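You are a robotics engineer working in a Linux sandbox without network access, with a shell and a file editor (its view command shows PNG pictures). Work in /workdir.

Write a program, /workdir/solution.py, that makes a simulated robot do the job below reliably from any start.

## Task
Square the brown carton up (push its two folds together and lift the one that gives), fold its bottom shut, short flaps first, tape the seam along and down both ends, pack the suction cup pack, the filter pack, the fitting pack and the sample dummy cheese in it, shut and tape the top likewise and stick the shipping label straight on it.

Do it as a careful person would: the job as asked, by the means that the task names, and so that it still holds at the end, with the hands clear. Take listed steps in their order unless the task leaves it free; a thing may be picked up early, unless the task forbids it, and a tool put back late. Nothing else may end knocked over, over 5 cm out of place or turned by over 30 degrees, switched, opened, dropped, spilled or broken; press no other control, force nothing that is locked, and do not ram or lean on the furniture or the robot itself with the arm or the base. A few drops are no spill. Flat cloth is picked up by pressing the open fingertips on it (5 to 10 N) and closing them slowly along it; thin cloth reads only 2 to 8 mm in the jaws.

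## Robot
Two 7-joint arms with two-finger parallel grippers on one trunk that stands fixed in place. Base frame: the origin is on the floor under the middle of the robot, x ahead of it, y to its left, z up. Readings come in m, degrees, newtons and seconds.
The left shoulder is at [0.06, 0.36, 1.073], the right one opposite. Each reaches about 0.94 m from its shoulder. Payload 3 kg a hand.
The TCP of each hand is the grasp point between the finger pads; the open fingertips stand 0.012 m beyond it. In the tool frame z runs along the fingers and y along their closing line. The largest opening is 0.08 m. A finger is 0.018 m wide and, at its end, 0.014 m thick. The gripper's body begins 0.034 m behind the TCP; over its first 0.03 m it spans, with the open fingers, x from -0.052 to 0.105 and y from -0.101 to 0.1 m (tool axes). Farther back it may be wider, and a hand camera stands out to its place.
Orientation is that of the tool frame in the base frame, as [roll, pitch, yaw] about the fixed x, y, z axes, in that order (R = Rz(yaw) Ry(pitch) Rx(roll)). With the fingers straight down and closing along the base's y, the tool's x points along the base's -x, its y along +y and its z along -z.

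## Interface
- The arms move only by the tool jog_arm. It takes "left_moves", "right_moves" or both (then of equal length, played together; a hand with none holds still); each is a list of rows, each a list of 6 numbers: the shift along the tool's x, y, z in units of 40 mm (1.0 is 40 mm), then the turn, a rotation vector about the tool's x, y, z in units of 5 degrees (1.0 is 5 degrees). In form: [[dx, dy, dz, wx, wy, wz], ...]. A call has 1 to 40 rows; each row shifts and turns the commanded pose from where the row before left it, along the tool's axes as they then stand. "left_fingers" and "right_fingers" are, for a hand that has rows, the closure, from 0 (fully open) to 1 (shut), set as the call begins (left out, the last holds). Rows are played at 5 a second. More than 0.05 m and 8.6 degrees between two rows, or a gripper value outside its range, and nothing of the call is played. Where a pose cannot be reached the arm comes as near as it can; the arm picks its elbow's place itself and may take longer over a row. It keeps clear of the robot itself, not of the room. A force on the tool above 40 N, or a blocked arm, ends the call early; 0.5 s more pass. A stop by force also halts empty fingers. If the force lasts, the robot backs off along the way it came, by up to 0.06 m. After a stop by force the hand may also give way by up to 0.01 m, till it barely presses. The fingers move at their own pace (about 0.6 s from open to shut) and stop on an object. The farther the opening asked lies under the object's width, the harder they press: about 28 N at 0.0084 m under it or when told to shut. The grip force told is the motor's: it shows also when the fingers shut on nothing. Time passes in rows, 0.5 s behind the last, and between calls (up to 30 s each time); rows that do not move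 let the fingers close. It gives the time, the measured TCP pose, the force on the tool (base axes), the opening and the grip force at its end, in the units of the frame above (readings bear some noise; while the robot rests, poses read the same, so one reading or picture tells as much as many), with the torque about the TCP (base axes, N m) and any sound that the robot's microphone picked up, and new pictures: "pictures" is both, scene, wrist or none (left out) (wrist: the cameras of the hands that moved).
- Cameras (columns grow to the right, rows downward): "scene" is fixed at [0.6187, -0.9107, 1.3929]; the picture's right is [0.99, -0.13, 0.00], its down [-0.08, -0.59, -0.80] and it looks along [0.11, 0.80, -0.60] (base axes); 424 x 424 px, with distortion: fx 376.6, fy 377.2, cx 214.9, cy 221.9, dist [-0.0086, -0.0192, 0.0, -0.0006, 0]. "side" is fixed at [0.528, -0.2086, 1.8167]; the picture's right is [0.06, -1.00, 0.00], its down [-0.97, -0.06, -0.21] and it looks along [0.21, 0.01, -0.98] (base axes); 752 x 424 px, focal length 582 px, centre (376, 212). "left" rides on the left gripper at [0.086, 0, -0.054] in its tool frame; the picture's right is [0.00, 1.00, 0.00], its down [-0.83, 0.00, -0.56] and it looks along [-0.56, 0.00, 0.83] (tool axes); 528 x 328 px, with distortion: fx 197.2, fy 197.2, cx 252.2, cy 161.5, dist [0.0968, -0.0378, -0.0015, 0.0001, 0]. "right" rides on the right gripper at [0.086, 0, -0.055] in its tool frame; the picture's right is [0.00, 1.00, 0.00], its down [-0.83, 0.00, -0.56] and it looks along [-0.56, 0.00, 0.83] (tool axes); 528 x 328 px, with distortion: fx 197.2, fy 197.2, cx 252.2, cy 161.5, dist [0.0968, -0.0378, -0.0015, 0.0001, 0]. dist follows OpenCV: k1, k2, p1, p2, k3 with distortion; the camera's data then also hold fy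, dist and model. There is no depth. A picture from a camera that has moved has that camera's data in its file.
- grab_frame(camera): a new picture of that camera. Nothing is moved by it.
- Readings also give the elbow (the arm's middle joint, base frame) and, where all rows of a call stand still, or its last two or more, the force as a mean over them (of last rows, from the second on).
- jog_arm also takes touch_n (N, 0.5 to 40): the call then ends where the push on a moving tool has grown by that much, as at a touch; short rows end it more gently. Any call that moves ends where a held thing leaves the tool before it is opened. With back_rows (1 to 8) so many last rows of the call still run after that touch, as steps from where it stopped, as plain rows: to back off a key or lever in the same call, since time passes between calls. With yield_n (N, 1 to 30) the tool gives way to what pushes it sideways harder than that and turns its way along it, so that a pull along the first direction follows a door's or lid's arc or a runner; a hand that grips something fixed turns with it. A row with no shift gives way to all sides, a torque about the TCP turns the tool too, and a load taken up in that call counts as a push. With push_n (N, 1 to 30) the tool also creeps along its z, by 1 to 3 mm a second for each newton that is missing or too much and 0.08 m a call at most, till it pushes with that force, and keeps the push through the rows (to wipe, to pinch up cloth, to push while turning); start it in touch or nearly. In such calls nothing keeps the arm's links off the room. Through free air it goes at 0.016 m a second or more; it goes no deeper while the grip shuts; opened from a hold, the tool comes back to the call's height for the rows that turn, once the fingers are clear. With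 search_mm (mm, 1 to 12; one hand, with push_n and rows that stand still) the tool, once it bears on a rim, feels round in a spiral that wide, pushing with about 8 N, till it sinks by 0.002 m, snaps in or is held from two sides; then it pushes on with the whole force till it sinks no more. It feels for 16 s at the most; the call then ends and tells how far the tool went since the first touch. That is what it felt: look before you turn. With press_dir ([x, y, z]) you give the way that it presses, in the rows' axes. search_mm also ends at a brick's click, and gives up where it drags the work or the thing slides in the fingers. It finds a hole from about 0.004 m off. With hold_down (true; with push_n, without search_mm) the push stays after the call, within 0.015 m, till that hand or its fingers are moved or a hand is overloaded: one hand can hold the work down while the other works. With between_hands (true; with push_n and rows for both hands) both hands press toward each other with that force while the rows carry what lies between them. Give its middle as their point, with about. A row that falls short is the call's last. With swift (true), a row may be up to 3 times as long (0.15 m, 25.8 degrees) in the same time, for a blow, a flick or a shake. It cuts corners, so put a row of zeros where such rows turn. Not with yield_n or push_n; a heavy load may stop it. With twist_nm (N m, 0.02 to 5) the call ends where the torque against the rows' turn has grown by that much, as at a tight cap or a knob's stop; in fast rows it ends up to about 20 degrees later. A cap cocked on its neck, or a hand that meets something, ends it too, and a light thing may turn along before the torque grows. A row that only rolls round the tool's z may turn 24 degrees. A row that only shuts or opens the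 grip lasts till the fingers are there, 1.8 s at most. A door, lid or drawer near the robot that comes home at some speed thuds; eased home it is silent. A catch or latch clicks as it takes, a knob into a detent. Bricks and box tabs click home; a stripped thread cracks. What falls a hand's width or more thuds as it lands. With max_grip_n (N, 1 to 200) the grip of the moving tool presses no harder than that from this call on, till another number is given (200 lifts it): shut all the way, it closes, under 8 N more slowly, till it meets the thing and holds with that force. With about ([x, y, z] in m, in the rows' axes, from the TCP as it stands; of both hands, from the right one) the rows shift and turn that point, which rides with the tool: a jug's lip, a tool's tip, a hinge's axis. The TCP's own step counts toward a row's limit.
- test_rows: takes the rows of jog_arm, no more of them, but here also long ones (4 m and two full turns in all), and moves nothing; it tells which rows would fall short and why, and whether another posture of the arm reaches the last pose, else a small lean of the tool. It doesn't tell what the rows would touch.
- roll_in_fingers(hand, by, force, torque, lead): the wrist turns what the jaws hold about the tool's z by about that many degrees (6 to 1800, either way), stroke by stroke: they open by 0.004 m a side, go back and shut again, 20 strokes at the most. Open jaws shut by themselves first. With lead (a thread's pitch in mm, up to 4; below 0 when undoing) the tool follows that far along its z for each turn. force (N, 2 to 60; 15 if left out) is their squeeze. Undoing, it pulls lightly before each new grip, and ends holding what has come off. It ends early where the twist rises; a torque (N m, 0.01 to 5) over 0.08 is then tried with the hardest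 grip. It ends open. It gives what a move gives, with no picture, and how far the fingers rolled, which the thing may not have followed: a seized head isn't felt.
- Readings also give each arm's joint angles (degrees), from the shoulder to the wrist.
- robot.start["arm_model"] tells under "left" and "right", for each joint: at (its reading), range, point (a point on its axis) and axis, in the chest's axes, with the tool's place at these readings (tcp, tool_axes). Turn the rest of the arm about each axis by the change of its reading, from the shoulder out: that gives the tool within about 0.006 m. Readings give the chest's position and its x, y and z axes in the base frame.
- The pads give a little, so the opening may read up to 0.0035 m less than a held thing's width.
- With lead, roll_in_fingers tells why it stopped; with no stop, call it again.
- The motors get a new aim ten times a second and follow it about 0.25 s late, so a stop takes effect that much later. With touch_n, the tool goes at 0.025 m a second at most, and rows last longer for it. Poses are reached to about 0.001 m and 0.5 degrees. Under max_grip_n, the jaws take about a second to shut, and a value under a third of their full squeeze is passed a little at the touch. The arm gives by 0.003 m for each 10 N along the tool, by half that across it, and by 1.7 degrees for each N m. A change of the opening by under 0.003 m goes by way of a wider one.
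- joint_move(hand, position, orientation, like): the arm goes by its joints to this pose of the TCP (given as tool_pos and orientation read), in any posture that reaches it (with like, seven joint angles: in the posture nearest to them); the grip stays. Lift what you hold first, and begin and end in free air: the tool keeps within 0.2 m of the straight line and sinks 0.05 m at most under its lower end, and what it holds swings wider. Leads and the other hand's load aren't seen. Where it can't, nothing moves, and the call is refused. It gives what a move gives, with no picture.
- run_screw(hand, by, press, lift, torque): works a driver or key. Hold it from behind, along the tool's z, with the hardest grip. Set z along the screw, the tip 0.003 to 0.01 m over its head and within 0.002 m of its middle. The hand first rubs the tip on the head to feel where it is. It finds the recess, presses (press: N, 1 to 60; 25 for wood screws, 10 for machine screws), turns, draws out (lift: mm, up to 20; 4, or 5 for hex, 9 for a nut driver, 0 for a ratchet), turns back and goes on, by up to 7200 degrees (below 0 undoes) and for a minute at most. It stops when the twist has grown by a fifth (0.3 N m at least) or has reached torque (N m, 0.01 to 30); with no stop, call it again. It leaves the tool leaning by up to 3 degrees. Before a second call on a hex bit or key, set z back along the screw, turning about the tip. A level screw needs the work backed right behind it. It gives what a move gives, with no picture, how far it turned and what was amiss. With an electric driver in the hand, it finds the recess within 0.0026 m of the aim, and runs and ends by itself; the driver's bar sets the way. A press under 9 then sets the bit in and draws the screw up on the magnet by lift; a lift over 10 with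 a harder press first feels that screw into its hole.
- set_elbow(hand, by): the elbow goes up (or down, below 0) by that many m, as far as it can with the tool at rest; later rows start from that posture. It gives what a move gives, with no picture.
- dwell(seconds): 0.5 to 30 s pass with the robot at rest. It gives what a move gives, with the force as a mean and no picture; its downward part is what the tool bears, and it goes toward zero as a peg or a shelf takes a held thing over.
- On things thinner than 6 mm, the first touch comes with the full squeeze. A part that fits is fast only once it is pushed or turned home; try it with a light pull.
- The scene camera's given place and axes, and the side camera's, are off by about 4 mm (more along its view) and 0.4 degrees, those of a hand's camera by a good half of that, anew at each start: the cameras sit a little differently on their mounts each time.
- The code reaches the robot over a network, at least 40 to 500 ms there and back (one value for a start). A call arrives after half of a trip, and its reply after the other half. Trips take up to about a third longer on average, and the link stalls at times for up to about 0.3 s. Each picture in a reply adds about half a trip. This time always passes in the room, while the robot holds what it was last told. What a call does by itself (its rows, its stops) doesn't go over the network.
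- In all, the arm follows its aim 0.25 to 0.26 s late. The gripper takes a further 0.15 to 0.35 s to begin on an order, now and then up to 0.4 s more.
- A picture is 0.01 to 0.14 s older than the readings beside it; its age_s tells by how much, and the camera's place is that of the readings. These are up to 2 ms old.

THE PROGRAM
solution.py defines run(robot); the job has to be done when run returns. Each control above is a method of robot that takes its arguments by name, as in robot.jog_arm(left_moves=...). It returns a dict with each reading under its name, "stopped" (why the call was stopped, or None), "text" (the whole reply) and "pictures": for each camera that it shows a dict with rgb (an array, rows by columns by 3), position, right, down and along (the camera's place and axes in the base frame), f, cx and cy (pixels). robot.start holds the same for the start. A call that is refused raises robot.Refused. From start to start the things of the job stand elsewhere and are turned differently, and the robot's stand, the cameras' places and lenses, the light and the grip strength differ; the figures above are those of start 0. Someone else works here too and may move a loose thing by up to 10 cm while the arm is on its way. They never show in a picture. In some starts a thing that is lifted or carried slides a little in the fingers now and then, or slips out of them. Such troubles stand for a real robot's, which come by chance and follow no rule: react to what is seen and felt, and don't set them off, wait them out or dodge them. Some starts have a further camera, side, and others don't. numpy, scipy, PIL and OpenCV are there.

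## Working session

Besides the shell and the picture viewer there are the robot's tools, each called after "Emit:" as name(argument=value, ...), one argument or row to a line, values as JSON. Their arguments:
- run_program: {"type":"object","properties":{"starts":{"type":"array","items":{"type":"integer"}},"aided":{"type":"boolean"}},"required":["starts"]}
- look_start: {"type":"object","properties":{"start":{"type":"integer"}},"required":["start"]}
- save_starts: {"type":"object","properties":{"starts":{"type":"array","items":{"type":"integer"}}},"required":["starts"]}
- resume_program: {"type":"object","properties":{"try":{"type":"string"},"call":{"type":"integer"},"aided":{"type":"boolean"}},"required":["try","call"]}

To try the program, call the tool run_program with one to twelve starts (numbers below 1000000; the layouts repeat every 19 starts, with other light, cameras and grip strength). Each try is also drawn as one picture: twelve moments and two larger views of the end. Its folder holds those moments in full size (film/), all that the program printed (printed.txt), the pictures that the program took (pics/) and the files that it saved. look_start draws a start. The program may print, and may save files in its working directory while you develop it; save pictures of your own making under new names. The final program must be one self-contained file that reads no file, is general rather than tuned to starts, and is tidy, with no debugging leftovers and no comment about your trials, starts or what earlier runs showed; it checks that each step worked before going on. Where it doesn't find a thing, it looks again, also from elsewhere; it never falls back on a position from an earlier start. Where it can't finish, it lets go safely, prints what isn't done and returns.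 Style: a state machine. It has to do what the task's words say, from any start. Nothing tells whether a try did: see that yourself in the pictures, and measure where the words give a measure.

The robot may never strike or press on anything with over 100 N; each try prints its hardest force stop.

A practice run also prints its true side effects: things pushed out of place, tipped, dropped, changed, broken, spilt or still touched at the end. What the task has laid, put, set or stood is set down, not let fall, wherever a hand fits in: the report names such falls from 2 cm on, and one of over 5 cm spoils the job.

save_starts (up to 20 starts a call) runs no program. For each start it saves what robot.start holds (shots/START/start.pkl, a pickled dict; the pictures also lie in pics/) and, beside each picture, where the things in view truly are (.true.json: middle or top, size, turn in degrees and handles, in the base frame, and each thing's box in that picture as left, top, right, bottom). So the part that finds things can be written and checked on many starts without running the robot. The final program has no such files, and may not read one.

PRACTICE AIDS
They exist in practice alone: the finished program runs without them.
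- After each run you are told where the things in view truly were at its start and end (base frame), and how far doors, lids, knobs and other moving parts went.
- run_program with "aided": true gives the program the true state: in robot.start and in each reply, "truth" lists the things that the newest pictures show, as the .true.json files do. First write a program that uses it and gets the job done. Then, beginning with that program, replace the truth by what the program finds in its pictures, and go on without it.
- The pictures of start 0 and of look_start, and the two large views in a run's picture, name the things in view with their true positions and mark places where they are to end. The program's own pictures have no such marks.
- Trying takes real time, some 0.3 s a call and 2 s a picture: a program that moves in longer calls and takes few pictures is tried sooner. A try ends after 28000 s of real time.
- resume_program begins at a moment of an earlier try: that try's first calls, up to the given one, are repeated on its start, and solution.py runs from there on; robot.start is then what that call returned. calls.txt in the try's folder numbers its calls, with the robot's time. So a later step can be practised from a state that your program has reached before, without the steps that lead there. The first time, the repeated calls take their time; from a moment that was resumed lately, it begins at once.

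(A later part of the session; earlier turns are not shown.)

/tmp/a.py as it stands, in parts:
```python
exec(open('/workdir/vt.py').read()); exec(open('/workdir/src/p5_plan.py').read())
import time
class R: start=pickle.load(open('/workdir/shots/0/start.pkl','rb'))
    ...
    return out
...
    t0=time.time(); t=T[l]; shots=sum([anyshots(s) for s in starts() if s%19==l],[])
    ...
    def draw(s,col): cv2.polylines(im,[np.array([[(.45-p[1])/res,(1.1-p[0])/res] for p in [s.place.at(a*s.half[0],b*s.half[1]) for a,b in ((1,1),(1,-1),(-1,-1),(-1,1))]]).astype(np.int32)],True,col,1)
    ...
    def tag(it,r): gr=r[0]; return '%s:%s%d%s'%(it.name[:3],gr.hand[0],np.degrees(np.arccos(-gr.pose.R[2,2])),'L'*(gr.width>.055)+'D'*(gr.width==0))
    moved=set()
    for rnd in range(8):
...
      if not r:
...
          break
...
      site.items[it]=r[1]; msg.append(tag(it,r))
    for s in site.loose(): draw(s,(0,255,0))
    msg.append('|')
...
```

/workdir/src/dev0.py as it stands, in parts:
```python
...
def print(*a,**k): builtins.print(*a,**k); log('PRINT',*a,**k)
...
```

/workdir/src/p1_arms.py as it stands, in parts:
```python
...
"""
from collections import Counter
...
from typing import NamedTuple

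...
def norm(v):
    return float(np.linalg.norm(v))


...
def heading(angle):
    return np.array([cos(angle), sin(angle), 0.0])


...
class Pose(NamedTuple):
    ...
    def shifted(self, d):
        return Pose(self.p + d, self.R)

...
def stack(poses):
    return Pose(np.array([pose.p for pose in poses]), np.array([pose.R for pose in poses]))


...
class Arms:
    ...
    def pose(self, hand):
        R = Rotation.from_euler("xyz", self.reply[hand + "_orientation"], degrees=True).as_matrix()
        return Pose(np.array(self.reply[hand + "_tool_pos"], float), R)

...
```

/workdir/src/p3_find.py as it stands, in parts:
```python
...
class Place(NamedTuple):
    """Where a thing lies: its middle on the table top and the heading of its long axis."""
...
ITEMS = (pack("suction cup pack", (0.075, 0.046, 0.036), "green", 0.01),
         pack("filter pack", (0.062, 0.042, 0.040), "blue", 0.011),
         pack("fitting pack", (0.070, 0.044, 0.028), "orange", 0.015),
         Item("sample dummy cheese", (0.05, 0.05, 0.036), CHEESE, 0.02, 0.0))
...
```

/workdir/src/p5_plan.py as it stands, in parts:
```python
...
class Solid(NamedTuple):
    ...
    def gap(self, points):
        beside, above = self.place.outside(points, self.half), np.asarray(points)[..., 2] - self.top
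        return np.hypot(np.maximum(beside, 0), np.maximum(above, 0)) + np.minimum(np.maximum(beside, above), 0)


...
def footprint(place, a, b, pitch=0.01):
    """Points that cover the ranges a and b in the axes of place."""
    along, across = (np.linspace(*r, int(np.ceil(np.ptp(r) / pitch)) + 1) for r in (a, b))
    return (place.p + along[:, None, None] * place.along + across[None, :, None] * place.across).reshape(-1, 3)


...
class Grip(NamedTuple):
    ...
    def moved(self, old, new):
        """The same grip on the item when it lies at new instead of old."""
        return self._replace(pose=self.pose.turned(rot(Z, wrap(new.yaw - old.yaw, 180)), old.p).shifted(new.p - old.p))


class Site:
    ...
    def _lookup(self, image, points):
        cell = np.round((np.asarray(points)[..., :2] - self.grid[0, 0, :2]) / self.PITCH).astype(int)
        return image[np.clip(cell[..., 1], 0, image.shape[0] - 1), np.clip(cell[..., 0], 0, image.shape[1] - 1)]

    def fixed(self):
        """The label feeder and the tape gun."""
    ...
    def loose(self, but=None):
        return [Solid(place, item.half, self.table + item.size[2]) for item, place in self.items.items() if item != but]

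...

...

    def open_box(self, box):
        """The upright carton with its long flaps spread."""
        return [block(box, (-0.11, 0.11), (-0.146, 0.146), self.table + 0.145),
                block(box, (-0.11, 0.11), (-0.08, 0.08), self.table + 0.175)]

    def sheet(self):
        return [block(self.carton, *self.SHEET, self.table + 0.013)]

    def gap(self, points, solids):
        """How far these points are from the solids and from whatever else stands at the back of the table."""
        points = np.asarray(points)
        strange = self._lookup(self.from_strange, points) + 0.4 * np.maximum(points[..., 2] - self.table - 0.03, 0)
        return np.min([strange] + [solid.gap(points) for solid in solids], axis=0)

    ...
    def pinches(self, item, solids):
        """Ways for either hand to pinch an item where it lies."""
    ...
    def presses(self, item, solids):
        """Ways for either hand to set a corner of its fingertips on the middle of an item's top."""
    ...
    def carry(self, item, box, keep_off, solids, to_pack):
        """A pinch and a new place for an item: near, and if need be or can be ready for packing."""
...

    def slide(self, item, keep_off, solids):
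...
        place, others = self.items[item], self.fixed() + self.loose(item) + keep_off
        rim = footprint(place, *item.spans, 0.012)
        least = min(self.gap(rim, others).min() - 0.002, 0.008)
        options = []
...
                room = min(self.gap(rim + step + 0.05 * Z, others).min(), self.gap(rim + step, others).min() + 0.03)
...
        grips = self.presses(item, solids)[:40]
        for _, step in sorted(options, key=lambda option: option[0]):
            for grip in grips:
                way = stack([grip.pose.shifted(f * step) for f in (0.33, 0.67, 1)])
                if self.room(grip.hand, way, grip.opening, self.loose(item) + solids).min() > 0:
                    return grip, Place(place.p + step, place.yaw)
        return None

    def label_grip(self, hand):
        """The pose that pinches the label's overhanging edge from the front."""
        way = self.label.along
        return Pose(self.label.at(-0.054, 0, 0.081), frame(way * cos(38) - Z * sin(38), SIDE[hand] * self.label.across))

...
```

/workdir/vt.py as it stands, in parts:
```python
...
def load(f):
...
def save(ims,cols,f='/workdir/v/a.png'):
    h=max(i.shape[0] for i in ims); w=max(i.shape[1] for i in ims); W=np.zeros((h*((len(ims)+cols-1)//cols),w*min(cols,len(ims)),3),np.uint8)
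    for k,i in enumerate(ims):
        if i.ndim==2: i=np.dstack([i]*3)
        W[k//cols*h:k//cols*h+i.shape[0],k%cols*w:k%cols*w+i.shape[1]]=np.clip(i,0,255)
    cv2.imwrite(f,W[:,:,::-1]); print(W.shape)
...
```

View /workdir/v/a.png

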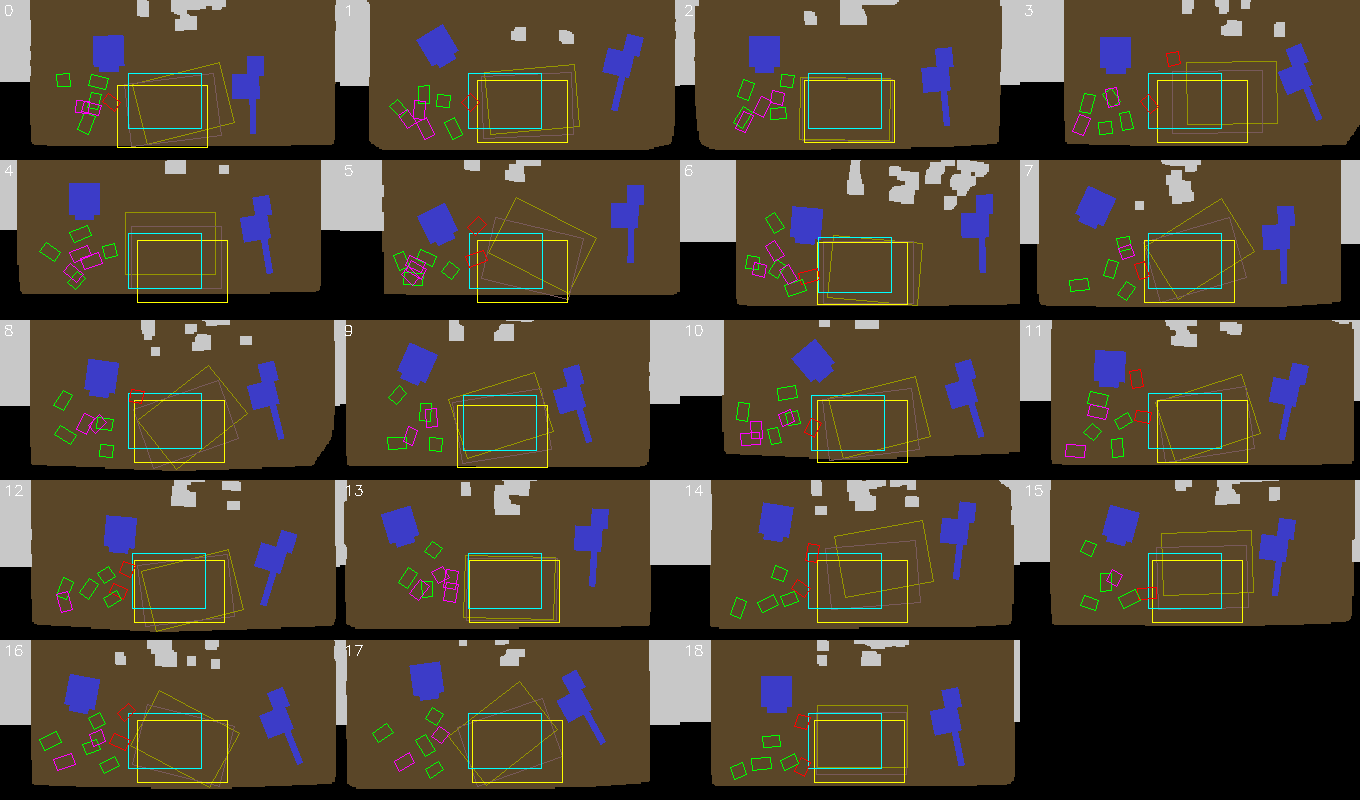

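```bash
cd /workdir; python3 - <<'E'
import re
p='src/p5_plan.py'; s=open(p).read()
s=s.replace('''    def open_box(self, box):''','''    def supposing(self, items):
        """The same site with just these items on it."""
        other = copy(self)
        other.items = items
        return other

    def shut_in(self, item, box):
        """Whether no hand could pinch this item beside the open carton when its turn comes."""
        left = {other: place for other, place in self.items.items() if ITEMS.index(other) >= ITEMS.index(item)}
        return not self.supposing(left).pinches(item, self.open_box(box))

    def open_box(self, box):''')
old=s[s.index("    def slide(self, item"):s.index("    def label_grip")]
new='''    def slide(self, item, keep_off, solids):
        """A press and a new place for an item that no pinch can take away: if possible one where a pinch can."""
        place, others = self.items[item], self.fixed() + self.loose(item) + keep_off
        rim = footprint(place, *item.spans, 0.012)
        least = min(self.gap(rim, others).min() - 0.002, 0.008)
        options = []
        for step in [length * heading(k) for length in (0.05, 0.08, 0.11, 0.14) for k in range(0, 360, 15)]:
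            clear = all(self.gap(rim + f * step, others).min() > least for f in np.linspace(0.125, 1, 8))
            if clear and self._lookup(self.inset, rim + step).min() > 0.02:
                room = min(self.gap(rim + step + 0.05 * Z, others).min(), self.gap(rim + step, others).min() + 0.03)
                after = self.supposing({**self.items, item: Place(place.p + step, place.yaw)})
                cost = norm(place.p + step - (0.68, 0.1, self.table)) - 2 * min(room, 0.08)
                options.append((cost - bool(after.pinches(item, solids)), step))
        grips = self.presses(item, solids)[:40]
        for _, step in sorted(options, key=lambda option: option[0]):
            for grip in grips:
                way = stack([grip.pose.shifted(f * step) for f in (0.33, 0.67, 1)])
                if self.room(grip.hand, way, grip.opening, self.loose(item) + solids).min() > 0:
                    return grip, Place(place.p + step, place.yaw)
        return None

'''
s=s.replace(old,new); open(p,'w').write(s)
p='src/p1_arms.py'; s=open(p).read()
s=s.replace("from collections import Counter\n","from collections import Counter\nfrom copy import copy\n"); open(p,'w').write(s)
a=open('/tmp/a.py').read()
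old=a[a.index("    for rnd in range(8):"):a.index("    for s in site.loose(): draw(s,(0,255,0))")]
new='''    moved=set()
    for rnd in range(8):
      inway=[it for it in ITEMS if min(s.gap(footprint(site.items[it],*it.spans)).min() for s in zone+sweep)<-.004]
      shut=[it for it in ITEMS if it not in inway and it not in moved and site.shut_in(it,W)]
      it,r=next(((it,r) for it in inway+shut for r in [site.carry(it,W,zone+sweep+site.sheet(),site.sheet(),False)] if r),(None,None))
      if not r: it,r=next(((it,r) for it in inway for r in [site.slide(it,site.sheet(),site.sheet())] if r),(None,None))
      if not r:
          if inway: msg.append('FAIL'+str([i.name for i in inway]))
          break
      if it in shut: moved.add(it)
      site.items[it]=r[1]; msg.append(tag(it,r))
'''
a=a.replace(old,new).replace("for l in range(19):","for l in eval(os.environ.get('LS','range(19)')):")
open('/tmp/a.py','w').write(a)
E
(LS='(0,1,3,4)' timeout 200 python3 - < /tmp/a.py > /tmp/a1.txt 2>&1 &) ; LS='(5,6,11,13)' timeout 200 python3 - < /tmp/a.py; sleep 8; cat /tmp/a1.txt
```

```text
5 edge 0.565 W [ 0.695 -0.215] Sq [ 0.655 -0.28 ] min gap 0.078 suc:l0 fil:r26 | fil:l0 fit:l0D fit:l0 label left 0.00 t8
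6 edge 0.520 W [ 0.68 -0.25] Sq [ 0.645 -0.28 ] min gap 0.011 suc:l0 | fit:l21D sam:l0 label left 0.00 t9
11 edge 0.525 W [ 0.695 -0.21 ] Sq [ 0.655 -0.28 ] min gap 0.072 fil:l0 | suc:l12D suc:l0 fit:FAIL label left 0.00 t12
13 edge 0.510 W [ 0.695 -0.21 ] Sq [ 0.655 -0.25 ] min gap 0.067 suc:l0 | fit:l0 sam:l9 label left 0.00 t9
(160, 1360, 3)
0 edge 0.520 W [ 0.695 -0.21 ] Sq [ 0.635 -0.2  ] min gap 0.023 fil:l0 | fit:l21D sam:l0 label left 0.00 t11
1 edge 0.505 W [ 0.695 -0.21 ] Sq [ 0.655 -0.28 ] min gap 0.095 sam:l0 suc:l0 | fil:l0 fit:l0 label left 0.00 t9
3 edge 0.520 W [ 0.695 -0.21 ] Sq [ 0.655 -0.28 ] min gap 0.014 fil:l0 sam:r10 fit:l0 | suc:l0 label left 0.00 t7
4 edge 0.570 W [ 0.695 -0.21 ] Sq [ 0.655 -0.28 ] min gap 0.062 | suc:l12D suc:l0 fit:l0 label left 0.00 t8
(160, 1360, 3)
```

```bash
cd /workdir; python3 - <<'E'
a=open('/tmp/a.py').read()
a=a.replace("moved=set()","moved=Counter()").replace("it not in moved and","moved[it]<2 and").replace("for it in inway for r in [site.slide","for it in inway+shut for r in [site.slide").replace("if it in shut: moved.add(it)","moved[it]+=1")
open('/tmp/a.py','w').write(a)
E
(LS='(0,4,8,10,16)' timeout 200 python3 - < /tmp/a.py > /tmp/a1.txt 2>&1 &) ; LS='(5,6,11,12,14)' timeout 200 python3 - < /tmp/a.py; sleep 8; cat /tmp/a1.txt
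python3 - <<'E'
from vt import *
ims=[]
for f in ['runs/045_start2/shot_163_right.pkl','runs/045_start2/shot_192_right.pkl','runs/045_start2/shot_221_right.pkl','runs/045_start2/shot_236_right.pkl']+[f for f in sorted(glob.glob('runs/043*/shot_*right.pkl')) if pickle.load(open(f,'rb'))['extra']['state']=='check_tape']+['runs/045_start2/shot_259_right.pkl']:
    S=load(f); print(f,S.caller); ims.append(S.colour[::-1,::-1])
os.remove('v/a.png'); save(ims,3)
E
```

```text
5 edge 0.565 W [ 0.695 -0.215] Sq [ 0.655 -0.28 ] min gap 0.078 suc:l0 fil:r26 fit:l12D | fil:l0 fit:l17 label left 0.00 t7
6 edge 0.520 W [ 0.68 -0.25] Sq [ 0.645 -0.28 ] min gap 0.011 suc:l0 fit:l21D | fit:l9 sam:l0 label left 0.00 t12
11 edge 0.525 W [ 0.695 -0.21 ] Sq [ 0.655 -0.28 ] min gap 0.072 fil:l0 suc:l12D fit:r31D fit:l18 | suc:l0 label left 0.00 t13
12 edge 0.500 W [ 0.695 -0.225] Sq [ 0.655 -0.27 ] min gap 0.040 fil:l0 sam:l10 | suc:l0 label left 0.00 t5
14 edge 0.510 W [ 0.695 -0.21 ] Sq [ 0.655 -0.28 ] min gap 0.058 fil:l0 fit:l26 | label left 0.00 t3
(320, 1360, 3)
0 edge 0.520 W [ 0.695 -0.21 ] Sq [ 0.635 -0.2  ] min gap 0.023 fil:l0 fit:l12D fit:l12D | fit:l12D sam:l0 label left 0.00 t13
4 edge 0.570 W [ 0.695 -0.21 ] Sq [ 0.655 -0.28 ] min gap 0.062 suc:l12D | suc:l0 fit:l0 label left 0.00 t8
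8 edge 0.505 W [ 0.695 -0.21 ] Sq [ 0.655 -0.27 ] min gap 0.043 sam:l33 | fil:l0 fit:l0 label left 0.00 t6
10 edge 0.545 W [ 0.69 -0.22] Sq [ 0.655 -0.28 ] min gap 0.069 fil:l0 | suc:l17 fit:l0 sam:l0 label right 0.18 t9
16 edge 0.510 W [ 0.695 -0.21 ] Sq [ 0.655 -0.28 ] min gap 0.099 fil:l17 fit:l0 | suc:l0 sam:l18 label left 0.00 t6
(320, 1360, 3)
runs/045_start2/shot_163_right.pkl ['g', 'pack', 'see_box', 'look_from', 'look']
runs/045_start2/shot_192_right.pkl ['g', 'pack', 'see_box', 'look_from', 'look']
runs/045_start2/shot_221_right.pkl ['g', 'pack', 'see_box', 'look_from', 'look']
runs/045_start2/shot_236_right.pkl ['g', 'fold_short_flaps', 'see_box', 'look_from', 'look']
runs/043_start2/shot_131_right.pkl ['g', 'check_tape', 'see_box', 'look_from', 'look']
runs/045_start2/shot_259_right.pkl ['run', 'run', 'g', 'fold_long_flaps', 'look']
(656, 1584, 3)
```

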